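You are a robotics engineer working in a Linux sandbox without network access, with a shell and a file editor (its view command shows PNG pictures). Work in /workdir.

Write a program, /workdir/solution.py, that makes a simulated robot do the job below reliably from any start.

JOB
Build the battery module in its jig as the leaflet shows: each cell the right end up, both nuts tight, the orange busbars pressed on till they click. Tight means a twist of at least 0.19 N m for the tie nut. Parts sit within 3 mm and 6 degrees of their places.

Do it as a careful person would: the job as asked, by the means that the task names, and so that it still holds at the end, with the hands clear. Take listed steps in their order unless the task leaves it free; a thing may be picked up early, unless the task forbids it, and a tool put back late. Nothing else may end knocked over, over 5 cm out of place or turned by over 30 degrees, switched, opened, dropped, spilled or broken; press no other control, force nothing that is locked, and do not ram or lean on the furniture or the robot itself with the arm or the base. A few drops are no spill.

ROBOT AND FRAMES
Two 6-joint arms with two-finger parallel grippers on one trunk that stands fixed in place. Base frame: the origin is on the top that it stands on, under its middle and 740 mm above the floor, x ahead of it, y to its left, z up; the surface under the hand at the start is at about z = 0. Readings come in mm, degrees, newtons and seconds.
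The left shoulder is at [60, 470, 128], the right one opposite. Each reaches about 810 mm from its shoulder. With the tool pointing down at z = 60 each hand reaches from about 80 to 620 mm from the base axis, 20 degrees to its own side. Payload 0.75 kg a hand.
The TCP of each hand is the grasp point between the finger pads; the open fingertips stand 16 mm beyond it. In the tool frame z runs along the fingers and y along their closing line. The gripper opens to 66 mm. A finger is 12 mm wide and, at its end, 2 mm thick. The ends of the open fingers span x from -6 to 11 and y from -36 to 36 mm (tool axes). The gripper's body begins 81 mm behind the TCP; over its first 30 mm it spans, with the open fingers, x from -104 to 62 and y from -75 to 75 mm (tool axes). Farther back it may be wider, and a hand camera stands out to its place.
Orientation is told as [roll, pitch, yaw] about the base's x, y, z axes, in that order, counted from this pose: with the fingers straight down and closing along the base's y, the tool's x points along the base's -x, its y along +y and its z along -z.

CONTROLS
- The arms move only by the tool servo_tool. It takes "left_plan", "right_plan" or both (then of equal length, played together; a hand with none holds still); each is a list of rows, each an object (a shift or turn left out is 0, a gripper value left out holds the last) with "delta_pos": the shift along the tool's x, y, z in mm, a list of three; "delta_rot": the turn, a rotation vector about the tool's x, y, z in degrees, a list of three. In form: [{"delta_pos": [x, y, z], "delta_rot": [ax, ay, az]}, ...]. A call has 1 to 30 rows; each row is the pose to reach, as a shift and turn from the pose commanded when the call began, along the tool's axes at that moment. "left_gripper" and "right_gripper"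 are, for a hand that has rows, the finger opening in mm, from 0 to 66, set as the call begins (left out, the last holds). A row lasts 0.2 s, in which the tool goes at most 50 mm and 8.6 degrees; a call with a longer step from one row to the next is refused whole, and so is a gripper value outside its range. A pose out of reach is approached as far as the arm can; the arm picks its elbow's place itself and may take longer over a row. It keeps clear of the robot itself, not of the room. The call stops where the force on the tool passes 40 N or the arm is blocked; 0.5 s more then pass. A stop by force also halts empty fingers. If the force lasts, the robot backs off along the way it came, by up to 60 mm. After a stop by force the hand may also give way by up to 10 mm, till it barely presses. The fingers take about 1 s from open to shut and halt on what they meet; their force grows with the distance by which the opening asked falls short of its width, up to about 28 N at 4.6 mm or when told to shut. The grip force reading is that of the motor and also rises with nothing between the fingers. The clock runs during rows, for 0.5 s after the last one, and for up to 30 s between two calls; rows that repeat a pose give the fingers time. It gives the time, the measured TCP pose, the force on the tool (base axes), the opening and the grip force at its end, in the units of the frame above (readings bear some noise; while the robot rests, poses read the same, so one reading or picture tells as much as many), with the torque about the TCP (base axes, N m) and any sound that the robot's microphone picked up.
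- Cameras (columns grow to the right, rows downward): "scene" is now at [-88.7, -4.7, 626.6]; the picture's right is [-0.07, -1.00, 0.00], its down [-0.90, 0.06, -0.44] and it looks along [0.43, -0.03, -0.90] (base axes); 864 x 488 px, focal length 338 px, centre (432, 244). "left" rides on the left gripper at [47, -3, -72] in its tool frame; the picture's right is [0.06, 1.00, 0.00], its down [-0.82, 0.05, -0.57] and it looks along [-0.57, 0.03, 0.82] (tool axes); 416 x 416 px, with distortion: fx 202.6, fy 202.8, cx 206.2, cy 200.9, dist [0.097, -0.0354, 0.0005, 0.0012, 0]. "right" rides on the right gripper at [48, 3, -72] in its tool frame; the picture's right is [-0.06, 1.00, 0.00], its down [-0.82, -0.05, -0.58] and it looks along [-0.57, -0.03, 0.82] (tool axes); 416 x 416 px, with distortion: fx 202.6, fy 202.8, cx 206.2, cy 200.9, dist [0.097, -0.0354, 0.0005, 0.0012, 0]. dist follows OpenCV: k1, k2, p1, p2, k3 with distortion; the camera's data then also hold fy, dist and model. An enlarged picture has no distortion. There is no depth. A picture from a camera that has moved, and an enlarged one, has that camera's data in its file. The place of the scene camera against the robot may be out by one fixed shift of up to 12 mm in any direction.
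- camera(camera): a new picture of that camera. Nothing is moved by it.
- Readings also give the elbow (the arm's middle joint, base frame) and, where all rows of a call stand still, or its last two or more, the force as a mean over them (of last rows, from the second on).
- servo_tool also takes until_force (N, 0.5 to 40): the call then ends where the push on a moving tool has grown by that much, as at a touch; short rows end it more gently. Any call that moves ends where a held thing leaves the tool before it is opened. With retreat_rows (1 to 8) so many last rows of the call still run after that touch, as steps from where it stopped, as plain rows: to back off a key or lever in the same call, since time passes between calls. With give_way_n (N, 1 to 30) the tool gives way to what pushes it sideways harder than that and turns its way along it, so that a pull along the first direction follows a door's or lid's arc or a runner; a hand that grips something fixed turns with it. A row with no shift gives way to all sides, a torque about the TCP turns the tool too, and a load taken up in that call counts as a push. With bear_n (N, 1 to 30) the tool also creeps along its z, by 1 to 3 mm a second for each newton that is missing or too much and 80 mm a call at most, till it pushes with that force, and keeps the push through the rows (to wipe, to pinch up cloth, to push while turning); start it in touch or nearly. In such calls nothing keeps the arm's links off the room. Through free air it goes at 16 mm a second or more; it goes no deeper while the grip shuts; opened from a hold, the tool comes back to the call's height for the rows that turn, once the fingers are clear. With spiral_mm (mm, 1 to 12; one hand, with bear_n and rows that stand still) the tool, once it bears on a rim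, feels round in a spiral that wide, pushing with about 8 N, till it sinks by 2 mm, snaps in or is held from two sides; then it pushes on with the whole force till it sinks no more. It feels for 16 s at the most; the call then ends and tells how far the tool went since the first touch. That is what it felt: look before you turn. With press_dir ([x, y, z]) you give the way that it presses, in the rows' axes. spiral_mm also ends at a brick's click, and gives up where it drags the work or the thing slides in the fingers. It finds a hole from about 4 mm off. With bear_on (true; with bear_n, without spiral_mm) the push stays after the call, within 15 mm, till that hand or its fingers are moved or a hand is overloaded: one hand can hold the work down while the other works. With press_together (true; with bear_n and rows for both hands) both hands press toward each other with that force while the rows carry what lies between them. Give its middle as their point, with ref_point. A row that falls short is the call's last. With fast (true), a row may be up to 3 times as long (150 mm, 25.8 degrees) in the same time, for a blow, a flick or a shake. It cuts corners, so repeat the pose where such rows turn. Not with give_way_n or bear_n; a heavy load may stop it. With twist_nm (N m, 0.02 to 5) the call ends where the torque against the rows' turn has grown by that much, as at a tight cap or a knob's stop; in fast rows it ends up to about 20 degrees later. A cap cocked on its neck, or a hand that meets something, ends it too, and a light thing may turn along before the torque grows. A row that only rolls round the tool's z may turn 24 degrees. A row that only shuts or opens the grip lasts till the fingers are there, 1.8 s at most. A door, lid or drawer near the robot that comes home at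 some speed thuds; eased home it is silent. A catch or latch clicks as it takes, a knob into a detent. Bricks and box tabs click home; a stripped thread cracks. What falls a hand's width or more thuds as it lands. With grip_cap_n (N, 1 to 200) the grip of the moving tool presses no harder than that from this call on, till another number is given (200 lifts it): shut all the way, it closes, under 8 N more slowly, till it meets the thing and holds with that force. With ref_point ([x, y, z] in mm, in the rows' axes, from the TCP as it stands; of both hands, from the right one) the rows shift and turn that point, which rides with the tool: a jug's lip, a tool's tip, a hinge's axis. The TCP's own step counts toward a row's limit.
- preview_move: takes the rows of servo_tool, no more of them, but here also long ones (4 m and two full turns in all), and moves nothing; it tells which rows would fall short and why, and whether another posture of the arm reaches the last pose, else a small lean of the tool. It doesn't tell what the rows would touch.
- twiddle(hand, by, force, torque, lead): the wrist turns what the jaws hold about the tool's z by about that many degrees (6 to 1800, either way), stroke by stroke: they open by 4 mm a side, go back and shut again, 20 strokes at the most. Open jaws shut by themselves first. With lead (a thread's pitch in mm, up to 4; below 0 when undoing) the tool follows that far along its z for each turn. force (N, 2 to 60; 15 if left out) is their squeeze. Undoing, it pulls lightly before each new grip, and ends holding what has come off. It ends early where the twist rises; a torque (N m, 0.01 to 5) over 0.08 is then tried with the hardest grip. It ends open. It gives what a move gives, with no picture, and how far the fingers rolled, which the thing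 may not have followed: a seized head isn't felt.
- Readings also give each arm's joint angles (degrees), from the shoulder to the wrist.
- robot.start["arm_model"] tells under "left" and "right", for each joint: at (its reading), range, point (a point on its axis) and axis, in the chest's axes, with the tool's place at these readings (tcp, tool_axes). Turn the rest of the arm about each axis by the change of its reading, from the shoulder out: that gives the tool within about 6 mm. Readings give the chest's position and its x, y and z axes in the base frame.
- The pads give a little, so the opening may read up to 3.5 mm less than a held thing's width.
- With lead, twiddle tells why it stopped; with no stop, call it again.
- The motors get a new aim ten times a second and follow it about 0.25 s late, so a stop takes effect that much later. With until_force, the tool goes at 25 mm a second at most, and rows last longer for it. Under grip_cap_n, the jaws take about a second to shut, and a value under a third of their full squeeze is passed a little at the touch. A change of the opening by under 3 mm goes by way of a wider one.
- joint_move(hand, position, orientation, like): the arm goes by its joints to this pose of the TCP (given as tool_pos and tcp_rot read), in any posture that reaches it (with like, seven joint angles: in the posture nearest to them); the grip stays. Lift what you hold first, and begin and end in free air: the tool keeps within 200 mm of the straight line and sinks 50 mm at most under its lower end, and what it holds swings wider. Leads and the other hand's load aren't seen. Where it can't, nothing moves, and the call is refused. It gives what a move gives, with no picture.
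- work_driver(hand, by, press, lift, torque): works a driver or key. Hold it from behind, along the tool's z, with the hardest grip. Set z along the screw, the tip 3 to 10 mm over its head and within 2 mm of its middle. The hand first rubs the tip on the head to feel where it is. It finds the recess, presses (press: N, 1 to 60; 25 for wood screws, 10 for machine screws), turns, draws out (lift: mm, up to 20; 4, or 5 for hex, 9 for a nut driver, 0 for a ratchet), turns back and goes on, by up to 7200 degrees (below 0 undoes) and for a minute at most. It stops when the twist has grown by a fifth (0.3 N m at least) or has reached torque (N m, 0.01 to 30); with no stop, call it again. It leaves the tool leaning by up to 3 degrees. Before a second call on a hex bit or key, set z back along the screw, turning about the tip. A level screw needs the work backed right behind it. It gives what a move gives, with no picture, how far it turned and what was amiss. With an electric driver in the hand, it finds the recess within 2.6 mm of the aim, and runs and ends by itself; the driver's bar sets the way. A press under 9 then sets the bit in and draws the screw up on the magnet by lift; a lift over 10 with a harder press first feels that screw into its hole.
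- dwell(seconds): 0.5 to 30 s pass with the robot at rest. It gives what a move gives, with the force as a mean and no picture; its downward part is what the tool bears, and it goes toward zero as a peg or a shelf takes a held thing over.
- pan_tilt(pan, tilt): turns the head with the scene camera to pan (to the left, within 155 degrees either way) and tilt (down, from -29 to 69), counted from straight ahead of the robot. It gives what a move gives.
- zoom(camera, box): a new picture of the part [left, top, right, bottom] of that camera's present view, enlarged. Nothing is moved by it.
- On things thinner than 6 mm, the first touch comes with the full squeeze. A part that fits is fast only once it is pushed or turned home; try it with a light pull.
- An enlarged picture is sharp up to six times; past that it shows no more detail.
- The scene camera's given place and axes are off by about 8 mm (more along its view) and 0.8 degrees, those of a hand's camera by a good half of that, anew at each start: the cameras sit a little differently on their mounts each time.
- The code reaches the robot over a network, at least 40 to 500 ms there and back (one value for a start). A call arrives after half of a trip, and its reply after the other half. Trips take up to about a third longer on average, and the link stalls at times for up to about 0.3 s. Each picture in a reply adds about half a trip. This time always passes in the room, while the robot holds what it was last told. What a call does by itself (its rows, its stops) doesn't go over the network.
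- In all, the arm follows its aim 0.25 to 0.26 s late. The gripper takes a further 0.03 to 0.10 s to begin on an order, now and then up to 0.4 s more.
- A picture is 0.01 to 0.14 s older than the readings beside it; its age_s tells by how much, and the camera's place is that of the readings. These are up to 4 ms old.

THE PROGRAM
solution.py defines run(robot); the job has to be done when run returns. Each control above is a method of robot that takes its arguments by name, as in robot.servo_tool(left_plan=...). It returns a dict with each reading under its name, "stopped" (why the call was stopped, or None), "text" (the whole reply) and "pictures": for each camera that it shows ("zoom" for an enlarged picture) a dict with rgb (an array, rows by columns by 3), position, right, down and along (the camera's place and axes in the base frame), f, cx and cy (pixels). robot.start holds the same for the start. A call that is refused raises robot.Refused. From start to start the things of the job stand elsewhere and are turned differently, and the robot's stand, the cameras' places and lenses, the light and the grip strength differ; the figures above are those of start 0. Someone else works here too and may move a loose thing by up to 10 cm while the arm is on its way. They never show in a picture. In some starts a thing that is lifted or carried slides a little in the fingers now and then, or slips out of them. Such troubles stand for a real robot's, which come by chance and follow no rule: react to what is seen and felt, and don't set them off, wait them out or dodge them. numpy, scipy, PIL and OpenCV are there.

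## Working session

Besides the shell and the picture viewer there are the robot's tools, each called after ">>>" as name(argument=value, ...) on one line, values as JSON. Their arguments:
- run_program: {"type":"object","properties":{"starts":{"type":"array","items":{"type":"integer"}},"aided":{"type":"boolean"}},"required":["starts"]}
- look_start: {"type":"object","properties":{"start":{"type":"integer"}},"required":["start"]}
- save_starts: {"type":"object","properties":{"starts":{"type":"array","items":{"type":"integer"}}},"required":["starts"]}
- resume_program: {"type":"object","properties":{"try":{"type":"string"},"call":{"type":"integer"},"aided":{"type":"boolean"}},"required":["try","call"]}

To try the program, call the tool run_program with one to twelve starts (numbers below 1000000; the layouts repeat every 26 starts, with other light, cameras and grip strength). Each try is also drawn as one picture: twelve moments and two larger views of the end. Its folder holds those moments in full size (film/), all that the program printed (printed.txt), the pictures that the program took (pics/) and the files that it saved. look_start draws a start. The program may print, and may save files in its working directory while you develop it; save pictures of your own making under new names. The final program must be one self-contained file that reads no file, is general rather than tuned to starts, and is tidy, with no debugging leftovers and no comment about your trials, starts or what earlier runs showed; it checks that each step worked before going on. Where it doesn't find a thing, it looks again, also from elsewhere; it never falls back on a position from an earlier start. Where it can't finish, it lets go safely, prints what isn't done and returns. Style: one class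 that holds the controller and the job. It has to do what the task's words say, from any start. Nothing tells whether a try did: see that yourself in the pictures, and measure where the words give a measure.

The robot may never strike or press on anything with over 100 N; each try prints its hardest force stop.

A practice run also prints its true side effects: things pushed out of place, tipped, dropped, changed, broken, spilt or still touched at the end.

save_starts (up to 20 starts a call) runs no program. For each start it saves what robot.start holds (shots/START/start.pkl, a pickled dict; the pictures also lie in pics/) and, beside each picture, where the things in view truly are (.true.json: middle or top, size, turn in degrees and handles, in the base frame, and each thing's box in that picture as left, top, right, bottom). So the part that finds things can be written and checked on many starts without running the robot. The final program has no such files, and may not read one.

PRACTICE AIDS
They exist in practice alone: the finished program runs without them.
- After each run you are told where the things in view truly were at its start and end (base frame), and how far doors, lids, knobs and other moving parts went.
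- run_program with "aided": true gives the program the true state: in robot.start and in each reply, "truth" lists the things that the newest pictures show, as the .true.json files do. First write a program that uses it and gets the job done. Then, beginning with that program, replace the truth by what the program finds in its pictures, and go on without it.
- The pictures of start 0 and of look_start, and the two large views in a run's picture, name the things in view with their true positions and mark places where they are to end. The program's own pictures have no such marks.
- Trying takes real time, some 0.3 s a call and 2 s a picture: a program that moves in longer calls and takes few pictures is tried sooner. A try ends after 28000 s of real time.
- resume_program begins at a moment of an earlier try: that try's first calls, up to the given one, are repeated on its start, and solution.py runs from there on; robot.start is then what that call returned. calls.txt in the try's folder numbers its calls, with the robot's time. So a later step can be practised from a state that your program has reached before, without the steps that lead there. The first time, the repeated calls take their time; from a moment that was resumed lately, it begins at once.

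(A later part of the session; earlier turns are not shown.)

```bash
cd /workdir && cat src/g_steps.py
```

```text
    # ------------------------------------------------------------ taking a part

    def strain(self, arm, T, part=None):
        """How awkward a pose of the tool is: out of reach, near a joint's end, or near the table or other things.

        If the hand is to take a part, its open fingers need room too.
        """
        chain, inner = self.as_read(arm, T)
        q = posture(chain, inner)
        miss = norm(gap(inner, forward(chain, q)[0]))
        room = np.minimum(q - chain.low, chain.high - q)
        cost = 200 * miss + np.maximum(8 - room, 0).sum() + 0.02 * abs(q[5])
        cost += 0.5 * max(0.0, 52 - q[2]) + 3 * max(0.0, 20 - q[4])  # neither elbow nor wrist should be straight
        fingers = finger_points(KINDS[part.kind].opening) if part else np.zeros((0, 3))
        points = apply(T, np.vstack([HAND, fingers]))
        cost += max(0.0, 20 - points[:len(HAND), 2].min()) ** 2 / 10
        cost += max(0.0, points[:, :2].max() + 15 - FARTHEST) ** 2
        for thing in self.parts + [self.stand]:
            if thing is not arm.load and thing is not part:
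                by_hand, by_fingers = np.split(self.depth_in(thing, points), [len(HAND)])
                cost += (20 + by_hand).max(initial=0) ** 2 / 10 + (3 + by_fingers).max(initial=0) ** 2 / 3
        return cost

    def distrust(self, T):
        """A strain that grows each time that a pose of the tool is tried in the same step."""
        return 10 * sum(norm(gap(T, earlier)) < 15 for earlier in self.tried)

    def grips_for(self, place):
        """Strain, arm and grip for each way of lowering a part into a place, the handiest first."""
        spec, seat, options = KINDS[place.kind], self.seat(place), []
        for arm in self.arms:
            for side in (0, 180):
                for tilt, shift in spec.grips:
                    grip = grip_pose(place.kind, side, tilt, shift)
                    cost = max(self.strain(arm, raised(seat, height) @ grip) for height in (0, spec.mouth + 15))
                    options.append((cost + 0.5 * abs(tilt - spec.grips[0][0]) + 0.3 * abs(shift), arm, grip))
        return sorted(options, key=lambda option: option[0])

    def choose(self, part, grips):
        """The one of these grips that is best also for picking the part up, and from which side."""
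        best = Record(cost=np.inf)
        for cost, arm, grip in grips:
            for spin in KINDS[part.kind].spins:
                T = self.where(part) @ pose(yaw=spin) @ grip
                total = cost + self.distrust(T)
                total += 300 * max(0.0, abs(T[2, 1]) - 0.1) + 5 * max(0.0, 135 - lean(T))  # it has to come from above
                if total < best.cost - 1.5:
                    total += max(self.strain(arm, raised(T, height), part) for height in (0, 50))
                    if total < best.cost:
                        best = Record(cost=total, arm=arm, grip=grip, spin=spin)
        self.note('choice', part.kind, best.arm.name, round(best.cost, 1), round(grips[0][0], 1), best.spin, gap(best.grip, pose(axes=DOWN)))  #dev
        return best

    def fetch(self, place):
        """Takes a part for a place, by way of the table if the arm that suits the place cannot reach it."""
        grips = self.grips_for(place)
        for part in self.loose(place.kind):
            self.put_right(part, grips[0][1])
        standing = [part for part in self.loose(place.kind) if not part.fallen]
        if not standing:
            raise RuntimeError('none was found standing')
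        part = min(standing, key=lambda other: norm(gap(self.where(other), self.seat(place))[:3]))
        choice = self.choose(part, grips)
        if choice.cost > grips[0][0] + AWKWARD and is_small(part):
            far = [(0.0, arm, grip_pose(part.kind, 0, 20)) for arm in self.arms]
            self.put_aside(self.take(part, self.choose(part, far)), taker=grips[0][1])
            choice = self.choose(part, grips)
        return self.take(part, choice)

    def put_right(self, part, taker):
        """Stands a fallen part up, a quarter turn at a time; it may wait for more room.

        At first it may also be set down as it lies, but in a handier place.
        """
        most = lean(part.T) + 45
        while part.fallen:
            choice = self.choose(part, [(cost, arm, grip) for cost, grip in righting_grips(part.kind)
                                        for arm in self.arms if tilt_after(grip) < most])
            if choice.cost > AWKWARD and not all(other.fallen for other in self.loose(part.kind)):
                return
            self.put_aside(self.take(part, choice), taker)
            most = tilt_after(choice.grip)

    def spot(self, arm, part):
        """Makes sure that a loose part still is where it was, or very near."""
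        for doubt in ([0.5, 0.5, 0, 0, 0, 0.5], [5.0, 5.0, 2.0, 1.5, 1.5, 5.0]):
            self.loosen(part, np.multiply(doubt, [1, 1, 1, 1, 1, part.fallen or len(KINDS[part.kind].yaws) > 1]))
            if self.inspect(arm.camera, part, self.around(part, 35)):
                return
        self.doubted.append(self.where(part)[:3, 3])
        self.forget(part)
        raise RuntimeError('it is not where it was seen')

    def take(self, part, choice):
        """Grips a part and lifts it; gives the arm that holds it."""
        arm, spec = choice.arm, KINDS[part.kind]
        part.T = part.T @ pose(yaw=choice.spin)
        low = spec.top - spec.pad + 14

        def goal(height):
            return raised(self.where(part) @ choice.grip, height)
        self.tried.append(goal(0))
        self.park(but=arm)
        self.travel(arm, goal(low + 45), spec.opening)
        self.spot(arm, part)
        self.move(arm, goal(low))
        self.spot(arm, part)
        self.settle(arm, goal(low), box((0,), (-30, 30), (16,)), 1.0)
        self.move(arm, goal(0), 6.0, free=False)
        self.settle(arm, goal(0), [16 * Z], 1.0)
        self.grip(arm, 0)
        self.note('gripped', arm.opening, self.reply[arm.name + '_grasp_force'], gap(self.where(arm.tool), goal(0)))  #dev
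        start, away = self.where(arm.tool), self.off_the_foot(part)
        if part.T[2, 3] < JIG_TOP - 2:
            part.home = pose(away) @ part.T
        arm.load, part.floor, part.grip = part, -99.0, choice.grip
        self.hand_over(part, arm.tool)
        self.loosen(part, [0.7, 1.2, 0.7, 1.2, 1.2, 1.2], PAD)
        for step in ([0.4 * away + 3 * Z] if away.any() else []) + [away + 45 * Z]:
            self.move(arm, pose(step) @ start, 8.0, free=False)
        self.check_load(arm)
        return arm

    def off_the_foot(self, part):
        """The shift that brings a part on the table clear of the arms' feet."""
        points = apply(self.where(part), part.shape.rows[:, :3])
        away = min((((point - arm.chain.points[0]) * (1, 1, 0)) for arm in self.arms for point in points), key=norm)
        return away / norm(away) * np.clip(FOOT + 20 - norm(away), 0, 25)

    def holds(self, arm):
        width = KINDS[arm.load.kind].width
        return width - 5 < arm.opening < width + 2

    def check_load(self, arm, place=None):
        """Measures anew how the load sits in the fingers, where it may have slid, and where its place is."""
        part = arm.load
        if not self.holds(arm):
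            raise RuntimeError('it is not in the hand')
        points = self.around(part)
        if place:
            points = np.vstack([points, apply(self.seat(place), box((-40, 40), (-40, 40), (20,)))])
        for doubt in (CREEP, SLIDE):
            self.loosen(part, doubt, PAD)
            seen = self.inspect(arm.camera, part, points)
            if place and not is_small(part):  # the hand's camera does not show how its ends lie
                from_above = self.inspect(self.head, part, np.vstack([points, self.around(self.built['jig'])]))
                seen = from_above or (seen and part.kind != 'plate')
            if seen:
                self.note('in hand', gap(part.T, pose(axes=DOWN)), arm.opening)  #dev
                return
        raise RuntimeError('it sits badly in the hand')

    # ------------------------------------------------------------ setting it down

    def seat(self, place):
        return self.where(self.built[place.on]) @ place.seat

    def misfit(self, part, place):
        """How far the ends of a part's underside are from their places: sideways and upward."""
        keys = KINDS[part.kind].keys
        misses = apply(inv(self.seat(place)) @ self.where(part), keys) - keys
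        return np.linalg.norm(misses[:, :2], axis=1).max(), misses[:, 2].max()

    def over(self, arm, seat, height):
        """The tool's pose that holds its load so high over a seat."""
        return raised(seat, height) @ inv(arm.load.T)

    def line_up(self, arm, place, height, tolerance):
        self.check_load(arm, place)
        goal = self.over(arm, self.seat(place), height)
        if lean(arm.load.grip @ arm.load.T) > 15 or self.strain(arm, goal) > 150:
            raise RuntimeError('it has turned too far in the hand')
        self.settle(arm, goal, apply(arm.load.T, KINDS[place.kind].keys), tolerance)

    def feed_in(self, arm, place):
        """Lowers the load into its place; where it catches, lifts it and aims anew, and then a little aside."""
        spec = KINDS[place.kind]
        self.travel(arm, self.over(arm, self.seat(place), spec.approach))
        self.line_up(arm, place, spec.approach, 2.5)
        for aside in (0 * X, 0 * X, X, -X, Y, -Y):
            aim = Record(kind=place.kind, on=place.on, seat=place.seat @ pose(2 * spec.play * aside))
            self.move(arm, self.over(arm, self.seat(aim), spec.mouth + 4), 10.0, free=False)
            self.line_up(arm, aim, spec.mouth + 4, spec.play)
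            if self.press_on(arm, aim) if place.kind == 'busbar' else self.slide_in(arm, aim):
                return
            self.lift(arm, max(0.0, spec.mouth + 4 - self.misfit(arm.load, place)[1]) + 2)
            self.loosen(arm.tool, WOBBLE)
            self.loosen(arm.load, SLIDE if is_small(arm.load) else CREEP, PAD)
        raise RuntimeError('it catches on its way in')

    def slide_in(self, arm, place):
        """Whether the load goes all the way down; one that catches may slide or turn in the fingers."""
        spec, shove = KINDS[place.kind], 0.0
        for height in spec.stages:
            self.move(arm, self.over(arm, self.seat(place) @ pose(shove * X), height), 4.0, free=False)
            if place.kind == 'upper' and height > 0:
                self.rub(arm, place)
            self.check_load(arm, place)
            self.note('lowered', height, gap(inv(self.seat(place)) @ self.where(arm.load), np.eye(4)))  #dev
            sideways, upward = self.misfit(arm.load, place)
            if sideways > 3.5 or upward > max(height, spec.rest) + spec.give or lean(self.where(arm.load)) > 6:
                return False
            if place.kind == 'lower':  # an end that hangs on its stop comes off it when shoved toward the other end
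                shove = np.clip(-100 * self.where(arm.load)[2, 0], -2.5, 2.5)
        return upward < max(height, spec.rest) + 3.5

    def rub(self, arm, place):
        """While the load rests on the mouth of its place, rubs it round in a widening spiral."""
        mouth = KINDS[place.kind].mouth
        for half in range(8):
            if self.misfit(arm.load, place)[1] < mouth - 3:
                return
            path = [arm.q]
            for angle in 180 * half + np.arange(30, 181, 30):
                aside = pose(rot(angle * Z) @ X * (0.8 + angle / 500))
                path.append(inverse(*self.as_read(arm, self.over(arm, self.seat(place) @ aside, mouth - 6)), path[-1]))
            self.follow(arm, path[1:], free=False)
            self.note('rubbed', half, gap(inv(self.seat(place)) @ self.where(arm.load), np.eye(4)))  #dev

    def press_on(self, arm, place):
        """Whether the load clicks on; after the click it gets one more push."""
        for height in KINDS[place.kind].stages:
            self.move(arm, self.over(arm, self.seat(place), height), 4.0, free=False)
            self.note('pressed', height, gap(inv(self.seat(place)) @ self.where(arm.load), np.eye(4)))  #dev
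            if self.clicked:
                self.move(arm, self.over(arm, self.seat(place), height - 7), 4.0, free=False)
                self.lift(arm, 0.0)
                return True
        return False

    def release(self, arm, parent, play):
        """Opens the fingers by so much; from now on the load rests on the parent."""
        part = arm.load
        self.hand_over(part, parent)
        self.grip(arm, min(66.0, KINDS[part.kind].width + play))
        self.loosen(part, [1.0, 1.0, 1.5, 1.0, 1.0, 1.0])
        self.loosen(arm.tool, 0.5 * WOBBLE)
        arm.load = None

    def put_aside(self, arm, taker=None):
        """Sets the load on the table: a big part where it lay, a small one where it is best taken next."""
        part, tilt = arm.load, tilt_after(arm.load.grip)
        onward = next(grip for _, grip in righting_grips(part.kind) if tilt_after(grip) == tilt - 90) if tilt else None

        def toward(other, spot):
            return heading(other.chain.points[0] - spot)

        def cost(seat):
            taking, T = 0.0, self.over(arm, seat, 0)
            if tilt:
                taking = self.strain(arm, seat @ onward)
            elif taker:
                taking = self.strain(taker, hand_pose(seat[:3, 3] + 30 * Z, toward(taker, seat[:3, 3])))
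            return self.strain(arm, T) + self.distrust(T) + taking
        if not is_small(part):
            seats = [part.home, part.home @ pose(yaw=180)]
        elif tilt:
            seats = [pose(spot, yaw=yaw) @ at_rest(part.kind, tilt)
                     for spot in self.bare_spots(50)[::2] for yaw in range(0, 360, 45)]
        else:
            seats = [pose(spot, yaw=toward(arm, spot) - heading(part.T[0, :3]) + turn)
                     for spot in self.bare_spots(34) for turn in ((0, -70, 70) if lean(part.grip) < 140 else (0,))]
        if not seats:
            raise RuntimeError('there is no room on the table')
        seat = min(seats, key=cost)
        self.note('aside', seat[:3, 3], cost(seat), len(seats), tilt)  #dev
        self.tried.append(self.over(arm, seat, 0))
        self.travel(arm, self.over(arm, seat, 25))
        seen = self.match(self.picture(arm.camera, self.around(part)), part)
        self.settle(arm, self.over(arm, seat, 25), [part.T[:3, 3]], 2.0)
        self.move(arm, self.over(arm, seat, -2 if part.kind == 'nut' else -4), 5.0, free=False)
        self.release(arm, None, 14)
        self.put(part, None, pose(part.T[:3, 3] * (1, 1, 0) + seat[2, 3] * Z, seat[:3, :3]), [3, 3, 0.2, 0.2, 0.2, 2])
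        self.lift(arm, 45)
        if is_small(part) and not seen or part.kind == 'nut' and part.fallen and not tilt:
            self.forget(part)
            raise RuntimeError('it was set down and needs a new look')
        part.fallen = tilt > 0

    # ------------------------------------------------------------ the nuts

    def screw_down(self, nut, place):
        """Turns a nut that sits on its stud, stroke by stroke, until it is tight."""
        spec, arm = KINDS['nut'], self.grips_for(place)[0][1]
        self.put(nut, nut.parent, raised(place.seat, self.misfit(nut, place)[1]), [0.2, 0.2, 1.0, 0.2, 0.2, 0.0])
        behind = heading(arm.chain.points[0] - self.seat(place)[:3, 3])
        grip = grip_pose('nut', behind + STROKE / 2 - heading(self.seat(place)[:3, 0]), 0)
        self.park(but=arm)
        self.travel(arm, raised(self.where(nut) @ grip, 22), spec.opening)
        if not self.inspect(arm.camera, nut, self.around(nut, 50)):
            self.forget(nut)
            raise RuntimeError('it is not on its stud')
        self.settle(arm, raised(self.where(nut) @ grip, 22), [16 * Z], 1.5)
        self.move(arm, self.where(nut) @ grip, 6.0, free=False)
        for _ in range(int(2 * spec.rest / PITCH * 360 / STROKE)):
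            self.settle(arm, self.where(nut) @ grip, [10 * Z], 1.0)
            start, height = arm.aim[5], self.misfit(nut, place)[1]
            self.grip(arm, 0)
            if abs(arm.opening - spec.width) > 5:
                raise RuntimeError('the fingers miss it')
            if height > spec.rest - 1.2:  # a light push until the thread has taken
                self.lift(arm, -2.0)
            tight = not self.roll(arm, STROKE, twist_nm=0.2) and self.tighten(arm)
            self.grip(arm, spec.opening)
            self.roll(arm, arm.sense * (start - arm.aim[5]))
            nut.T = raised(nut.T, -np.clip(height, 0.0, PITCH * STROKE / 360))
            self.loosen(nut, [0, 0, 0.4, 0, 0, 0])
            self.inspect(arm.camera, nut, self.around(nut, 50))
            self.note('nut', gap(nut.T, place.seat))  #dev
            if tight:
                self.lift(arm, 45)
                if self.misfit(nut, place)[1] > 2.5:
                    raise RuntimeError('it binds before it is down')
                return
        raise RuntimeError('it does not get tight')

    def tighten(self, arm):
        """Turns on in small steps; True once the twist is high enough, or levels off well above what is needed."""
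        twists = []
        while len(twists) < 10 and max(twists, default=0.0) < TIGHT:
            self.roll(arm, 2.0)
            twists.append(-forward(arm.chain, arm.q)[0][:3, 2] @ self.reply[arm.name + '_moment'])
        self.note('twists', np.array(twists))  #dev
        return max(twists) > 0.8 * TIGHT

    # ------------------------------------------------------------ the job

    def confirm(self, place):
        """Looks whether the part that was let go sits in its place; in doubt, looks again from other sides."""
        part, spec, seen = self.placed, KINDS[place.kind], False
        nearby = [arm for arm in self.arms if not arm.parked]
        for arm in itertools.chain(nearby, self.look_round(self.seat(place)[:3, 3])):
            shown = self.inspect(arm.camera, part, self.around(part, 40))
            if not (shown and is_small(part)):
                self.park()
                shown = self.inspect(self.head, part, self.around(self.built['jig'], 40)) or shown
            sideways, upward = self.misfit(part, place)
            self.note('verified', shown, place.kind, gap(part.T, place.seat), round(sideways, 1), round(upward, 1))  #dev
            if shown and sideways < 6 and upward < spec.rest + spec.proud and lean(part.T) < 8:
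                return
            seen = seen or shown
            self.loosen(part, np.full(6, 3.0))
        self.placed = None
        if not seen:
            self.forget(part)
            raise RuntimeError('it is not seen in its place')
        self.hand_over(part, None)
        raise RuntimeError('it does not sit in its place')

    def install(self, place):
        """One try at a step of the leaflet; a part that an earlier try has put in its place stays there."""
        if not self.placed:
            arm, self.clicked = self.fetch(place), False
            self.feed_in(arm, place)
            self.placed = part = arm.load
            self.release(arm, self.built[place.on], 4 if place.kind == 'plate' else 6)
            if place.kind == 'plate':  # it drops the last bit, since the fingers do not fit between the cells
                part.T = raised(part.T, -self.misfit(part, place)[1])
            self.lift(arm, 45)
        self.confirm(place)
        if place.kind == 'nut':
            self.screw_down(self.placed, place)
        if place.kind == 'upper':  # the studs leave it no play
            seat = place.seat @ pose(yaw=180 * (self.placed.T[0, 0] < 0))
            self.put(self.placed, self.placed.parent, seat, np.zeros(6))
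        self.built[place.kind], self.placed, self.tried = self.placed, None, []

    def empty_hands(self):
        for arm in self.arms:
            if arm.load and self.holds(arm):
                self.put_aside(arm)
            elif not arm.parked:
                if arm.load:
                    self.forget(arm.load)
                    arm.load = None
                self.grip(arm, min(66.0, arm.opening + 10))
                self.lift(arm, 30)
        self.park()

    def set_up(self):
        self.aim_head(0, 62)
        self.survey()
        if not self.loose('jig'):
            raise RuntimeError('the jig was not found')
        self.built['jig'] = self.loose('jig')[0]
        for arm in self.arms:
            self.calibrate(arm)

    def persist(self, name, step):
        """Tries a step until it works, each time anew with empty hands and a fresh look at the table."""
        for attempt in range(TRIES):
            try:
                if attempt:
                    self.empty_hands()
                    self.survey()
                step()
                return True
            except (RuntimeError, self.robot.Refused) as mishap:
                print(f'Trouble with {name}: {mishap}.')
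                self.note('MISHAP', name, mishap)  #dev
        return False

    def build(self):
        if self.built or self.persist('the jig', self.set_up):
            while self.todo and self.persist(self.todo[0].name, lambda: self.install(self.todo[0])):
                self.todo.pop(0)
                self.checkpoint(str(len(LEAFLET) - len(self.todo)))  #dev
        self.persist('clearing the hands', self.empty_hands)
        print('Not done: ' + ', '.join(place.name for place in self.todo) if self.todo else 'The module is built.')


def run(robot):
    Assembler(robot).build()
```

```bash
cd /workdir && cat src/f_job.py src/c_parts.py
```

```text
    # ------------------------------------------------------------ finding the parts

    def aim_head(self, pan, tilt):
        self.call('pan_tilt', pan=pan, tilt=tilt)
        told = camera_pose(self.robot.camera(camera='scene')['pictures']['scene'])
        self.put(self.head, None, told, [10, 10, 10, 0.7, 0.7, 0.7])

    def add_part(self, kind, T, doubt=None):
        """A loose part that is about there."""
        part = self.spare.pop() if self.spare else self.add_body(kind)
        part.kind, part.shape, part.floor, part.fallen = kind, MODELS[kind], KINDS[kind].floor, False
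        self.put(part, None, T, KINDS[kind].resting if doubt is None else doubt)
        self.parts.append(part)
        return part

    def forget(self, part):
        self.parts.remove(part)
        self.placed = None if part is self.placed else self.placed
        self.spare.append(part)

    def loose(self, kind):
        return [part for part in self.parts if part.kind == kind and part.parent is None]

    def missing(self):
        """How many more of each kind have to be found."""
        wanted = Counter(['jig', 'leaflet'] + [place.kind for place in self.todo[bool(self.placed):]])
        return {kind: wanted[kind] - len(self.loose(kind)) for kind in KINDS if wanted[kind] > len(self.loose(kind))}

    def depth_in(self, part, points):
        return depth_in(part.shape, apply(inv(self.where(part)), points))

    def is_taken(self, T):
        """Whether a known thing already is where another would stand."""
        spots = [T[:3, 3] + height * Z for height in (4, 12)]
        return any(self.depth_in(other, spots).max() > -6 for other in self.parts)

    def find(self, kind, views):
        """Adds the best places for the missing parts of a kind in views of the table."""
        spec, count, spots, graded = KINDS[kind], self.missing().get(kind, 0), [], []
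        for view, area in views if count else []:
            found = search_table(view, self.where(view.camera), MODELS[kind], spec.level, area, spec.yaws, spec.grid)
            if kind == 'lower':  # only their colours tell its ends apart
                found += [(score, T @ pose(yaw=180)) for score, T in found]
            spots += [(score - sum(norm(T[:3, 3] - spot) < 8 for spot in self.doubted), T, view)
                      for score, T in found if score > 0.3]
        for score, T, view in sorted(spots, key=lambda spot: -spot[0]):
            if len(graded) < 2 * count + 6 and not self.is_taken(T):
                part = self.add_part(kind, T)
                fit = self.fit(view, part, within=1.5 + spec.grid)
                graded += [(score + fit.share, T, view)] if fit and fit.good else []
                self.forget(part)
        for grade, T, view in sorted(graded, key=lambda spot: -spot[0]):
            if kind in self.missing() and not self.is_taken(T):
                part = self.add_part(kind, T)
                self.note_find(kind, grade, T, [g[0] for g in graded])  #dev
                if not self.match(view, part, within=1.5 + spec.grid):
                    self.forget(part)

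    def clue(self, view, spot):
        """The colours in a view of a spot that no known part explains."""
        inward, unknown = inv(self.where(view.camera)), np.ones(view.size[::-1], np.uint8)
        for part in self.parts:
            corners = apply(inward @ self.where(part), part.shape.corners)
            if part.kind not in ('jig', 'lower', 'upper') and corners[:, 2].min() > 20:
                cv2.fillConvexPoly(unknown, cv2.convexHull(project(view, corners).astype(np.int32)), 0)
        colours = np.float32((colour_masks(view) - 0.3) * cv2.erode(unknown, np.ones((7, 7), np.uint8))[..., None])
        return Record(view=view, inward=inward,
                      colours=cv2.GaussianBlur(colours, (0, 0), 4.0 * view.f / apply(inward, spot)[2]))

    def find_stray(self, kinds, views):
        """Adds a cell or nut that has got away, however it lies: where the most of its colour is unexplained."""
        spec, best = KINDS[kinds[0]], Record(colour=0.15, spot=None)
        for view, (x, y) in views:
            grid = box(np.arange(*x, 4.0), np.arange(*y, 4.0), [spec.top / 2])
            clue = self.clue(view, grid.mean(0))
            colour = colours_at([clue], grid)[:, spec.colour] * (grid[:, :2].max(1) < FARTHEST - 90)
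            if colour.max() > best.colour:
                best = Record(colour=colour.max(), spot=grid[colour.argmax()], clue=clue)
        if best.spot is None:
            return
        clues = [best.clue]
        for arm in self.look_round(best.spot):
            view = self.picture(arm.camera, best.spot + box(*[(-80, 80)] * 3))
            for part in self.parts:
                self.match(view, part)
            clues.append(self.clue(view, best.spot))
        self.note_clues(kinds, best.spot, clues)  #dev
        for part in self.stray_cells(kinds, clues, best.spot) if spec is CELL else [self.stray_nut(clues, best.spot)]:
            part.fallen = lean(part.T) > 18
            self.note('stray', part.kind, 0, apply(part.T, spec.top / 2 * Z), part.T[:3, 2])  #dev
            if self.match(view, part):
                self.match(best.clue.view, part)
                break
            self.forget(part)
        self.park()

    def stray_cells(self, kinds, clues, near):
        """Adds the cell that some clues show, first with one and then with the other end as its top."""
        middle, axis = search_cell(clues, near)
        kind = max(kinds, key=lambda kind: 0.7 - axis[2] if kind == 'minus' else axis[2])
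        for up in (axis, -axis) if kind == 'plus' else (-axis, axis):
            level = np.cross(up, Z) / norm(np.cross(up, Z))
            T = pose(middle - up * CELL_LENGTH / 2, np.c_[np.cross(level, up), level, up])
            cell = self.add_part(kind, T, np.zeros(6))
            self.loosen(cell, [3, 3, 7, 8, 8, 6], middle)
            cell.floor = cell.floor if abs(up[2]) > 0.7 else -99.0
            yield cell

    def stray_nut(self, clues, near):
        """Adds the nut that some clues show, on the table or on another part."""
        grid = near * (1, 1, 0) + box(*[np.arange(-70, 70, 2.0)] * 2, np.arange(10, 110, 4.0))
        brass = colours_at(clues, grid)[:, NUT.colour]
        middle = grid[(brass > brass.max() - 0.2) & (abs(grid - grid[brass.argmax()]).max(1) < 15)].mean(0)
        below = middle - np.outer(np.arange(0, middle[2], 0.5), Z)
        solid = np.any([self.depth_in(part, below) > 0 for part in self.parts], axis=0)
        spot = below[solid.argmax() if solid.any() else -1]
        return self.add_part('nut', search_nut(clues[1:], spot), [2, 2, 1, 1, 1, 8])

    def look_round(self, spot):
        """Brings a hand's camera to three sides of a spot in turn, and gives its arm each time."""
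        def viewpoint(arm, turn):
            yaw = heading(arm.chain.points[0] - spot) + turn
            return hand_pose(apply(pose(spot, yaw=yaw), (70, 0, 140)), yaw)
        arm = min(self.arms, key=lambda arm: self.strain(arm, viewpoint(arm, 0)))
        for turn in (70, -70, 0):
            self.park(but=arm)
            self.travel(arm, viewpoint(arm, turn), 66)
            yield arm

    def area_view(self, x, y):
        """An enlarged scene picture of an area of the table, with that area."""
        return self.picture(self.head, box(np.add(x, (-90, 90)), np.add(y, (-60, 60)), (0,))), (x, y)

    def survey(self):
        """Checks where the loose parts are and finds the missing ones, with the hands' cameras if need be."""
        self.park()
        views = [self.area_view(x, y) for x in ((-80, 150), (150, 380), (380, 620))
                 for y in ((-660, -220), (-220, 220), (220, 660))]
        for part in [part for kind in KINDS if kind != 'jig' for part in self.loose(kind)]:
            fits = [self.fit(view, part) for view, _ in views]
            if any(fits) and not any(fit.good for fit in fits if fit):
                self.forget(part)
        for spec in (CELL, CELL, NUT) if self.built else ():
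            short = [kind for kind in Counter(self.missing()).elements() if KINDS[kind] is spec]
            if 0 < len(short) <= 2:
                self.find_stray(short, views)
        for kind in self.missing():
            if kind == 'minus' and self.loose('plus'):  # their tray shows them best in a picture of its own
                spots = np.array([self.where(cell)[:2, 3] for cell in self.loose('plus')])
                x, y = np.c_[spots.min(0) - 60, spots.max(0) + 60]
                views.insert(0, (self.picture(self.head, box(x, y, (20, 74))), (x, y)))
            self.find(kind, views)
        for arm in self.arms:
            for x, y in ((380, 330), (330, 90), (150, 200)):
                if set(self.missing()) - {'leaflet'}:
                    self.look_from_above(arm, x, y * arm.side)
        self.park()

    def look_from_above(self, arm, x, y):
        """Looks for the missing parts with a hand's camera."""
        self.park(but=arm)
        self.travel(arm, hand_pose((x, y, 230), heading((x, y) - arm.chain.points[0, :2]), 0), 66)
        view = self.picture(arm.camera)
        for part in list(self.parts):
            self.match(view, part)
        for kind in self.missing():
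            self.find(kind, [(view, ((x - 220, x + 220), (y - 220, y + 220)))])

    def bare_spots(self, radius):
        """Points in front of the robot around which the scene camera shows nothing but table."""
        self.park()
        view, (x, y) = self.area_view((40, 460), (-330, 330))
        grid = np.stack(np.meshgrid(np.arange(*x, 2.0), np.arange(*y, 2.0), [0.0], indexing='ij'), -1)[:, :, 0]
        u = project(view, apply(inv(self.where(self.head)), grid)).astype(np.float32)
        flat = cv2.remap(view.tints[..., 1:], u[..., 0], u[..., 1], cv2.INTER_LINEAR)
        unlike = abs(flat - np.median(flat, axis=(0, 1))) * (0.4, 1, 1, 1) > 0.15
        edge = abs(flat - cv2.blur(flat, (5, 5))) > 0.06
        room = 2 * cv2.distanceTransform(np.pad(~(unlike | edge).any(2), 1).astype(np.uint8), cv2.DIST_L2, 5)
        return grid[::12, ::12][room[1:-1:12, 1:-1:12] > radius]

    def calibrate(self, arm):
        """Learns where the hand's camera sits from the fingers, and the joints' errors from views of the jig."""
        for opening in (24, 66):
            self.grip(arm, opening)
            tips = apply(self.where(arm.tool), box((-9, 9), (-opening, opening), (-20, 16)))
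            self.match(self.picture(arm.camera, tips), arm.fingers)
        jig = self.built['jig']
        for turn, tilt, height in ((0, 15, 190), (40, 5, 160), (-35, 20, 160)):
            centre = self.where(jig)[:3, 3]
            back = (arm.chain.points[0] - centre) * (1, 1, 0)
            at = centre + back / norm(back) * max(60.0, norm(back) - 470) + height * Z
            self.travel(arm, hand_pose(at, heading(back) + turn, tilt))
            self.inspect(arm.camera, jig, self.around(jig, 150))
        self.park()


# ---------------------------------------------------------------- the parts
# A part's origin is under its middle; x runs from the jig's red end to its black end.

JIG_TOP, HOLDER_TOP, SOCKET_FLOOR, SHOULDER, STUD_TOP = 10.0, 22.0, 4.0, 65.0, 93.0
COLUMNS, ROWS, STUDS = (np.arange(6) - 2.5) * 26.0, (-18.0, 18.0), (-106.0, 106.0)
FOOT = 120.0  # the radius of an arm's foot
CELL_LENGTH, PLATE_HEIGHT, UPPER_HEIGHT, NUT_HEIGHT, BUSBAR_HEIGHT = 70.0, 42.0, 14.0, 17.0, 24.0
SOCKETS = [(x, y) for x in COLUMNS for y in ROWS]


def jig_model():
    red, black = ((-129.7, -122), (-14, 14), (10, 20.5)), ((122, 129.7), (-14, 14), (10, 20.5))
    edges = [top((-135.2, 135.2), (-51.2, 51.2), JIG_TOP, LIGHT, step=4),
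             outline(*red, RED, 'X', 2), outline(*black, DARK, 'x', 2)]
    edges += [ring((x, y, 13.2), 2.1, DARK, 8, least=0.49) for x in (-126, 126) for y in (-42, 42)]
    guides = [box((x - 9, x + 9), y, (10, 20)) for x in (-66, 66) for y in ((-40, -31), (31, 40))]
    return model(edges, [box((-136, 136), (-52, 52), (0, JIG_TOP)), box(*red), box(*black)] + guides)


def lower_model():
    body = (-80, 80), (-30.5, 30.5), (0, HOLDER_TOP)
    red, black = ((-120, -80), (-15, 15), (0, 21)), ((80, 120), (-15, 15), (0, 21))
    edges = [outline(*body, DARK), outline(*red, RED, 'X', 2), outline(*black, DARK, 'x')]
    for x, y in SOCKETS:
        edges += [ring((x, y, HOLDER_TOP), 12.3, DARK, 14), ring((x, y, 4.1), 4.9, WARM, 8, least=0.88)]
    posts = [cylinder(x, r, z) for x in STUDS for r, z in ((6, (21, SHOULDER)), (3, (SHOULDER, STUD_TOP)))]
    tab = box((84, 90, 96, 116), (-11, -5, 5, 11), (21,))
    marks = [(tab * (-1, 1, 1), True), (tab, False)]
    return model(edges, [box(*body), box(*red), box(*black)] + posts, marks=marks)


def upper_model():
    body, tabs = ((-80, 80), (-30.5, 30.5)), ((-120, 120), (-15, 15))
    edges = [top(*body, UPPER_HEIGHT, LIGHT, 'yY'), top((-120, -82), tabs[1], UPPER_HEIGHT, LIGHT, 'xyY'),
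             top((82, 120), tabs[1], UPPER_HEIGHT, LIGHT, 'XyY')]
    edges += [top(body[0], y, UPPER_HEIGHT, LIGHT, 'xX') for y in ((-30, -16), (16, 30))]
    edges += [ring((x, y, UPPER_HEIGHT), 5.4, DARK, 12) for x, y in SOCKETS]
    edges += [ring((x, 0, UPPER_HEIGHT), 3.4, DARK, 10) for x in STUDS]
    return model(edges, [box(*body, (0, UPPER_HEIGHT)), box(*tabs, (0, UPPER_HEIGHT))])


def cell_model(plus_up):
    """A cell as it stands; its plus end has a red cap."""
    flank = np.arange(1.5, 69, 2.5)
    cap = flank > 60 if plus_up else flank < 10
    if plus_up:
        edges = [ring((0, 0, 69.3), 10.45, RED, 28, rim=True), ring((0, 0, 69.8), 4.4, LIGHT, 16),
                 faint(ring((0, 0, 0.5), 10.4, GREEN, 28, -Z, True))]
    else:
        edges = [ring((0, 0, 69.7), 10.45, GREEN, 28, rim=True), ring((0, 0, 70), 8.6, GREEN, 24, own=1),
                 faint(ring((0, 0, 1.3), 10.4, RED, 28, -Z, True))]
    flanks = [(0, 10.5, flank[cap], RED), (0, 10.5, flank[~cap], GREEN)]
    return model(edges, [cylinder(0, 10.5, (0.5, 69.5))], flanks, [(cylinder(0, 7.5, (69.5,)), plus_up)])


def plate_model():
    """The plate has a pink pad on each side."""
    face = (-98.4, 98.4), (-5.5, 5.5), PLATE_HEIGHT - 0.2, LIGHT
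    edges = [top(*face, 'yY'), top(*face, 'xX', 1.5)]
    for side in (-1, 1):
        edges += [line((-75, 6 * side, 1.8), (75, 6 * side, 1.8), Z, side * Y, RED)]
        edges += [line((x, 6 * side, 4), (x, 6 * side, 38), -np.sign(x) * X, side * Y, RED, step=2)
                  for x in (-78.3, 78.3)]
    return model(edges, [box((-98.5, 98.5), (-5.6, 5.6), (0, PLATE_HEIGHT))], bevel=1.0)


def nut_model():
    """The nut's knurled body stands on a narrow collar; its faces are brighter than its flanks."""
    edges = [ring((0, 0, 16.7), 12.7, WARM, 36, rim=True), ring((0, 0, 5.7), 12.7, WARM, 36, -Z, True),
             ring((0, 0, 16.15), 3.3, DARK, 12), ring((0, 0, 0.85), 3.3, DARK, 12, -Z, least=0.3),
             faint(ring((0, 0, 16.3), 12.7, LIGHT, 36, None, least=0.2))]
    for r, z in ((12.7, 6.1), (6.8, 0.3)):
        edges.append(faint(ring((0, 0, z), r, LIGHT, 36, None, least=0.65)))
        edges[-1][:, 9:12] = (edges[-1][:, 9:12] - Z) / np.sqrt(2)
    solids = [cylinder(0, 12.7, (6, NUT_HEIGHT)), cylinder(0, 7, (0, 6))]
    return model(edges, solids, [(0, 12.7, np.arange(7.5, 16, 1.5), WARM)])


def busbar_model():
    """The busbar's sheet stands on four pegs and has a handle."""
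    sheet, handle = ((-23.9, 23.9), (-26.9, 26.9), (5, 9.7)), ((-6.8, 6.8), (-17.8, 17.8), (9.7, BUSBAR_HEIGHT))
    pegs = box((-17, 17), (-22, 22), (0, 5))
    return model([outline(*sheet, RED, step=2), faint(outline(*handle, RED, 'z'))], [box(*sheet), box(*handle), pegs])


def finger_model(opening):
    """The two wedge-shaped fingers and the hand behind them, in the tool's frame."""
    edges = []
    solids = [box((-30, 33), (-75, 75), (-111, -81)), box((-35, 35), (-40, 40), (-230, -111)),
              box((-104, -35), (-28, 28), (-165, -85))]
    for side in (-1, 1):
        def at(x, y, back):
            return x, side * (opening / 2 + y), 16.0 - back
        edges += [line(at(7.9, 1.8, 0), at(14.9, 16.1, 34), -Z - X, -Z, DARK, step=1.5),
                  line(at(-2.0, 0, 0), at(-14.3, 3.4, 34), side * Y, -Z, DARK, step=1.5),
                  line(at(-1.0, 0, 0), at(6.9, 0, 0), side * Y, -Z, DARK, step=1.0)]
        wedge = [at(x, y, 0) for x in (-2, 7.9) for y in (0, 1.8)]
        wedge += [at(x, y, 52) for x in (-20.8, 18.7) for y in (5.2, 23.6)]
        solids += [np.array(wedge), np.array([at(x, y, b) for x in (-27, 33) for y in (6, 27) for b in (54, 97)])]
    return model(edges, solids)


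def leaflet_model():
    """The leaflet's stand, with its origin in the middle of its foot; it leans back along x."""
    edges = [line((0, -210, 0), (0, 210, 0), X, Z, LIGHT, step=8)]
    edges += [line((3, y, 4), (40, y, 61), -np.sign(y) * Y, Z, LIGHT) for y in (-214, 214)]
    return model(edges, [np.array([(x, y, z) for x, z in ((0, 0), (165, 253), (330, 0)) for y in (-214, 214)])])


def stand_model():
    """The robot's pole and the feet of its arms."""
    feet = [cylinder(60, r, (0, z)) + y * Y for y in (-470, 470) for r, z in ((FOOT, 20), (108, 70), (70, 190))]
    return model([ring((0, 0, 0), 45, DARK)], [cylinder(0, 50, (0, 20)), cylinder(0, 35, (0, 600))] + feet)


MODELS = dict(leaflet=leaflet_model(), stand=stand_model(), jig=jig_model(), lower=lower_model(), upper=upper_model(),
              plus=cell_model(True), minus=cell_model(False), plate=plate_model(), nut=nut_model(),
              busbar=busbar_model())


def sought(level, yaws, grid, slack, rock, floor=-99.0):
    """A kind of part rests at a level, give or take `slack` mm and `rock` degrees; below `floor` it is hidden."""
    spin = 20.0 if len(yaws) > 1 else 0.0
    return dict(level=level, yaws=yaws, grid=grid, floor=floor, resting=[30.0, 30.0, slack, rock, rock, spin])


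def held(width, opening, pad, top, mass, grips, spins):
    """The fingers close along the part's y at the height `pad`.

    A grip is a tilt of the hand and a shift from the part's middle, both toward the camera; the first is the best.
    """
    return dict(width=width, opening=opening, pad=pad, top=top, mass=mass, grips=grips, spins=spins)


def fitted(approach, mouth, stages, play, ends=(0,), rest=0.0, give=5.0, proud=4.0):
    """Heights over the seat: where the part arrives, where it may catch, where it is lowered to, where it rests.

    At its mouth, the points `ends` along its underside have to be right within `play` mm.
    A part has caught on something if it seems `give` mm too high on its way down, or `proud` mm in the end.
    """
    return dict(approach=approach, mouth=mouth, stages=stages, play=play, keys=box(ends, (0,), (0,)), rest=rest,
                give=give, proud=proud)


def rolling(colour, righting):
    """A round part may fall over; it is then found by its colour, which is one of colour_masks.

    It is stood up by grips that are given as (cost, tilt of the hand against its axis, pad),
    those that suit a lying part best coming first.
    """
    return dict(colour=colour, righting=righting)


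ANY_SPIN = range(0, 360, 20)
CENTRED = [(tilt, 0) for tilt in (8, 0, 14, 20, 26, 32)]
ANYWHERE = [(tilt, shift) for shift in (0, -25, 25) for tilt, _ in CENTRED]
BETWEEN_POSTS = [(12, 0), (6, 0), (17, 0), (12, -20), (12, -35), (22, -35), (6, 18), (0, 30), (-8, 38)]
CELL = Record(**sought(4, [0], 1.0, 0.4, 1.0, 28.0), **held(21, 33, 59, CELL_LENGTH, 0.05, CENTRED, ANY_SPIN),
              **fitted(82, 18, (10, -3), 0.7, proud=8.0),
              **rolling(0, [(0, 58, 59), (0, 35, 59), (0, 10, 59), (1, 70, 59), (3, 78, 59), (2, 58, 45), (12, 140, 12)]
                        + [(9 + (pad != 35), tilt, pad) for pad in (35, 55, 15) for tilt in (90, -90)]))
NUT = Record(**sought(0, [0], 1.0, 0.2, 0.2), **held(26, 38, 11, NUT_HEIGHT, 0, [(0, 0)], ANY_SPIN),
             **fitted(40, 14, (12, 10, 8, 3), 0.5, rest=6.0),
             **rolling(2, [(0, 48, 11), (0, 35, 11), (0, 20, 11), (0, 138, 6.5), (36, 90, 11), (36, -90, 11),
                           (50, 180, 8)]))
KINDS = dict(  # in the order in which they are sought
    jig=Record(**sought(0, range(-130, -49, 2), 2.0, 0.2, 0.05)),
    leaflet=Record(**sought(0, range(-30, 31, 2), 4.0, 6.0, 1.0)),
    lower=Record(**sought(0, range(0, 360, 3), 2.0, 0.2, 0.1), **held(61, 66, 11, HOLDER_TOP, 0.1, BETWEEN_POSTS, (0,)),
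                 **fitted(45, 10, (3, 0, -3), 1.0, (-100, 100), give=8.0)),
    upper=Record(**sought(0, range(0, 180, 3), 2.0, 0.2, 0.1),
                 **held(61, 66, 9, UPPER_HEIGHT, 0.05, ANYWHERE, (0, 180)),
                 **fitted(50, 28, (22, 10, -3), 0.8, STUDS, proud=5.0)),
    plus=CELL,
    minus=CELL,
    plate=Record(**sought(0, range(0, 180, 3), 2.0, 0.2, 0.2),
                 **held(12, 30, 37, PLATE_HEIGHT, 0.1, ANYWHERE, (0, 180)),
                 **fitted(82, 52, (37, 21), 0.8, (-85, 85))),
    busbar=Record(**sought(5, range(0, 180, 6), 2.0, 1.5, 3.0), **held(36, 47, 18, BUSBAR_HEIGHT, 0, CENTRED, (0, 180)),
                  **fitted(30, 5, (-3, -8, -14, -20), 0.8, (-13, 13))),
    nut=NUT)


def places(name, kind, on, spots):
    return [Record(name=name, kind=kind, on=on, seat=pose(spot)) for spot in spots]


LEAFLET = (places('the lower holder', 'lower', 'jig', [JIG_TOP * Z])
           + places('a minus-up cell', 'minus', 'lower', box(COLUMNS[4::-2], ROWS, [SOCKET_FLOOR]))
           + places('a plus-up cell', 'plus', 'lower', box(COLUMNS[5::-2], ROWS, [SOCKET_FLOOR]))
           + places('the cooling plate', 'plate', 'lower', [HOLDER_TOP * Z])
           + places('the upper holder', 'upper', 'lower', [SHOULDER * Z])
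           + places('a tie nut', 'nut', 'upper', box(STUDS[::-1], [0], [UPPER_HEIGHT]))
           + places('a busbar', 'busbar', 'upper', box((-52, 0, 52), [0], [UPPER_HEIGHT - 4.5])))
PITCH, STROKE = 1.0, 170.0  # of the nuts' thread, and of the wrist that turns them
TIGHT = 0.4  # N m as read, which includes the wrist's friction
```

```bash
cd /workdir && for f in $(grep -l "pop" runs/*/replies.txt); do echo == $f; grep -n -i "heard" $f | cut -c1-260 | grep -v thud | tail -12; done
```

```text
== runs/038_start6/replies.txt
3:734 servo_tool None ['heard: snap']
4:756 servo_tool None ['heard: snap']
5:758 servo_tool None ['heard: pop']
6:776 servo_tool None ['heard: snap']
== runs/041_start53/replies.txt
3:721 servo_tool None ['heard: snap']
4:725 servo_tool None ['heard: pop']
5:747 servo_tool None ['heard: snap']
6:791 servo_tool None ['heard: snap']
== runs/047_start131/replies.txt
5:797 servo_tool None ['heard: snap']
6:799 servo_tool None ['heard: pop']
7:824 servo_tool None ['heard: snap']
8:850 servo_tool None ['heard: snap']
== runs/051_start183/replies.txt
6:935 servo_tool None ['heard: snap']
7:959 servo_tool None ['heard: snap']
8:988 servo_tool None ['heard: snap']
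9:992 servo_tool None ['heard: pop']
== runs/051_start184/replies.txt
4:850 servo_tool None ['heard: snap']
5:874 servo_tool None ['heard: snap']
6:876 servo_tool None ['heard: pop']
7:895 servo_tool None ['heard: snap']
```

```bash
cd /workdir && show(){ r=$1; a=$2; b=$3; echo "=== $r"; ls runs/$r | head -20 | tr '\n' ' '; echo; awk -v a=$a -v b=$b '{n=$1+0} n>=a && n<=b' runs/$r/calls.txt | cut -c1-200; }; show 038_start6 754 762; show 041_start53 719 728; show 047_start131 795 803; show 051_start183 986 995; show 051_start184 872 880
```

```text
=== 038_start6
calls.txt cp_1.pkl cp_10.pkl cp_11.pkl cp_12.pkl cp_13.pkl cp_14.pkl cp_15.pkl cp_16.pkl cp_17.pkl cp_18.pkl cp_19.pkl cp_2.pkl cp_20.pkl cp_3.pkl cp_4.pkl cp_5.pkl cp_6.pkl cp_7.pkl cp_8.pkl 
754 1194.2 s servo_tool
755 1194.3 s zoom
756 1196.3 s servo_tool
757 1198.0 s servo_tool
758 1199.3 s servo_tool
759 1200.8 s servo_tool
760 1203.0 s servo_tool
761 1203.2 s zoom
762 1206.7 s servo_tool
=== 041_start53
calls.txt cp_1.pkl cp_10.pkl cp_11.pkl cp_12.pkl cp_13.pkl cp_14.pkl cp_15.pkl cp_16.pkl cp_17.pkl cp_18.pkl cp_19.pkl cp_2.pkl cp_20.pkl cp_3.pkl cp_4.pkl cp_5.pkl cp_6.pkl cp_7.pkl cp_8.pkl 
719 1145.1 s servo_tool
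720 1146.8 s servo_tool
721 1148.3 s servo_tool
722 1150.2 s servo_tool
723 1151.6 s servo_tool
724 1152.9 s servo_tool
725 1155.2 s servo_tool
726 1155.4 s zoom
727 1159.1 s servo_tool
728 1159.3 s zoom
=== 047_start131
calls.txt cp_1.pkl cp_10.pkl cp_11.pkl cp_12.pkl cp_13.pkl cp_14.pkl cp_15.pkl cp_16.pkl cp_17.pkl cp_18.pkl cp_19.pkl cp_2.pkl cp_20.pkl cp_3.pkl cp_4.pkl cp_5.pkl cp_6.pkl cp_7.pkl cp_8.pkl 
795 1320.7 s servo_tool
796 1322.1 s servo_tool
797 1323.8 s servo_tool
798 1325.6 s servo_tool
799 1326.9 s servo_tool
800 1328.5 s servo_tool
801 1330.9 s servo_tool
802 1331.1 s zoom
803 1335.0 s servo_tool
=== 051_start183
calls.txt clues_159.pkl clues_413.pkl clues_780.pkl cp_1.pkl cp_10.pkl cp_11.pkl cp_12.pkl cp_13.pkl cp_14.pkl cp_15.pkl cp_16.pkl cp_17.pkl cp_18.pkl cp_19.pkl cp_2.pkl cp_20.pkl cp_3.pkl cp_4.pkl cp_5.pkl 
986 1448.3 s servo_tool
987 1449.9 s servo_tool
988 1451.2 s servo_tool
989 1453.0 s servo_tool
990 1454.2 s servo_tool
991 1455.6 s servo_tool
992 1457.7 s servo_tool
993 1457.8 s zoom
994 1459.3 s servo_tool
995 1461.1 s servo_tool
=== 051_start184
calls.txt clues_130.pkl clues_467.pkl cp_1.pkl cp_10.pkl cp_11.pkl cp_12.pkl cp_13.pkl cp_14.pkl cp_15.pkl cp_16.pkl cp_17.pkl cp_18.pkl cp_19.pkl cp_2.pkl cp_20.pkl cp_3.pkl cp_4.pkl cp_5.pkl cp_6.pkl 
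872 1640.8 s servo_tool
873 1642.2 s servo_tool
874 1644.3 s servo_tool
875 1646.1 s servo_tool
876 1647.5 s servo_tool
877 1649.5 s servo_tool
878 1652.0 s servo_tool
879 1652.3 s zoom
880 1656.3 s servo_tool
```

```bash
cd /workdir && cat devtail.py | head -120; cat lg.sh; grep -c snap runs/*/replies.txt | awk -F: '{s+=$2} END {print s " snaps"}'
```

```text
# ================= development wrapper (not part of the final program)
import pickle, os, time
np.set_printoptions(precision=2, suppress=True, linewidth=170)
class Tally:
    def __init__(s, robot): s.r = robot; s.truth = None; s.n = 0; s.start = robot.start; s.Refused = robot.Refused; s.texts = open('replies.txt', 'w')
    def __getattr__(s, name):
        f = getattr(s.r, name)
        def g(**k):
            s.n += 1; r = f(**k)
            if 'truth' in r: s.truth = r['truth']['things'] if isinstance(r['truth'], dict) else r['truth']
            if name not in ('zoom', 'camera'):
                extra = [l for l in r['text'].split('\n') if not l.startswith(('left_', 'right_', 'chest', 'head pan', 't:', 'left joints allow', 'right joints allow'))]
                if extra or r['stopped']: s.texts.write(f"{s.n} {name} {r['stopped']} {extra}\n"); s.texts.flush()
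            return r
        return g
class Dev(Assembler):
    def __init__(s, robot):
        s.moves = []; s.views = []; s.log = open('log.txt', 'w'); s.cur = None; s.t0 = time.time(); os.makedirs('v', exist_ok=True)
        super().__init__(Tally(robot))
    def say(s, *a): print(f'[{s.robot.n}]', *a, file=s.log, flush=True)
    def note(s, *a): s.say('**', *a)
    def note_find(s, kind, grade, T, gs): s.say('found', kind, round(grade, 2), T[:3, 3], round(heading(T[:3, 0])))
    def picture(s, camera, points=None):
        s.flush(); view = super().picture(camera, points)
        s.cur = dict(n=s.robot.n, im=None, view=view, marks=[], cam=camera.kind, matches=[], q={a.name: a.q.copy() for a in s.arms},
                     load={a.name: a.load.kind if a.load else None for a in s.arms}, opening={a.name: a.opening for a in s.arms}, camT=s.where(camera))
        return view
    def flush(s):
        c, s.cur = s.cur, None
        if c is None: return
        v = c.pop('view'); sc = 1.5 if c['cam'] != 'scene' else 1
        raw = np.clip(v.rgb[:, :, ::-1], 0, 255).astype(np.uint8)
        im = cv2.resize(raw, None, fx=sc, fy=sc, interpolation=cv2.INTER_CUBIC)
        for uv, col in c.pop('marks'):
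            for u in uv:
                if np.all(np.abs(u) < 5000): cv2.circle(im, tuple(int(round(a)) for a in ((u + 0.5) * sc - 0.5) * 16), 12, col, -1, cv2.LINE_AA, 4)
        cv2.imwrite(f"v/{c['n']:04d}.jpg", im, [1, 85])
        c.update(f=v.f, centre=v.centre, told=v.told, im=cv2.imencode('.jpg', raw, [1, 96])[1]); s.views.append(c)
    def note_match(s, view, body, samples, expected, fit, found):
        T = nudge(expected, fit.step); R = s.where(view.camera)[:3, :3]
        s.say(f'   {view.camera.kind[0]} sees {body.kind}{body.slot.start // 6} {"ok" if found else "NO"} n={len(samples[0])} share={fit.share:.2f} surp={fit.surprise:.1f} step={turned(R) @ fit.step}')
        if s.cur and s.cur['view'] is view:
            s.cur['marks'].append((project(view, apply(T, samples[0])), (0, 255, 255) if found else (255, 0, 255)))
            s.cur['matches'].append(dict(kind=body.kind, id=body.slot.start // 6, found=found, T=T, expected=expected, info=fit.information, pull=fit.pull, share=fit.share, samples=samples, parent=body.parent.kind if body.parent else None))
    def note_move(s, arm, start, goal, way, free):
        s.moves.append(dict(n=s.robot.n, arm=arm.name, start=start.copy(), goal=goal.copy(), q=arm.q.copy(), aim=arm.aim.copy(), way=way, free=free, load=arm.load.kind if arm.load else None,
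                            force=np.r_[s.reply[arm.name + '_force'], s.reply[arm.name + '_moment']], lag=arm.lag.copy()))
        e = gap(forward(arm.chain, arm.q)[0], forward(arm.chain, goal)[0])
        s.say(f'{arm.name[0]} move {"" if free else "(contact) "}to {s.where(arm.tool)[:3, 3].round(1)} err={e} F={s.reply[arm.name + "_force"]} g={arm.opening} {s.reply["stopped"] or ""}')
    def note_clues(s, kinds, spot, clues):
        pickle.dump(dict(kinds=kinds, spot=spot, truth=s.robot.truth, clues=[dict(im=cv2.imencode('.jpg', np.clip(c.view.rgb[:, :, ::-1], 0, 255).astype(np.uint8), [1, 97])[1], f=c.view.f, centre=c.view.centre, inward=c.inward) for c in clues]), open(f'clues_{s.robot.n}.pkl', 'wb'))
    def state(s): return {k: v for k, v in vars(s).items() if k not in ('robot', 'log', 'moves', 'views', 'cur', 't0', 'reply')}
    def checkpoint(s, name):
        s.say('CHECKPOINT', name, f't={s.reply["t"]} real={time.time() - s.t0:.0f}')
        lenses = [(c, c.lens) for c in [s.head] + [a.camera for a in s.arms]]
        for c, l in lenses: c.lens = Record(size=l.size, f=l.f, centre=l.centre)
        pickle.dump((s.robot.n, s.state(), {k: v for k, v in s.reply.items() if k != 'pictures'}), open(f'cp_{name}.pkl', 'wb'))
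    def finish(s):
        s.flush(); pickle.dump(dict(moves=s.moves, views=s.views, chains={a.name: a.chain for a in s.arms}), open('dev.pkl', 'wb'))
        print(f'calls {s.robot.n} t={s.reply["t"]} real={time.time() - s.t0:.0f} cpu={time.process_time():.0f}')
def resumed(robot, path):
    s = Dev.__new__(Dev); n, state, s.reply = pickle.load(open(path, 'rb')); vars(s).update(state)
    s.moves = []; s.views = []; s.log = open('log.txt', 'w'); s.cur = None; s.t0 = time.time(); os.makedirs('v', exist_ok=True)
    s.robot = Tally(robot); s.robot.n = n
    for a in s.arms: a.fingers.shape = finger_model(a.opening)
    for b in s.bodies:
        if b.kind in MODELS: b.shape = MODELS[b.kind]
        vars(b).setdefault('fallen', False)
    return s
#!/bin/sh
# lg.sh run [from] [to] : compact log
f=$(ls -d /workdir/runs/$1* | head -1)/log.txt
awk -v a=${2:-0} -v b=${3:-99999} '{n=substr($1,2)+0; if(n>=a&&n<=b)print}' $f | cut -c1-175
122 snaps
```

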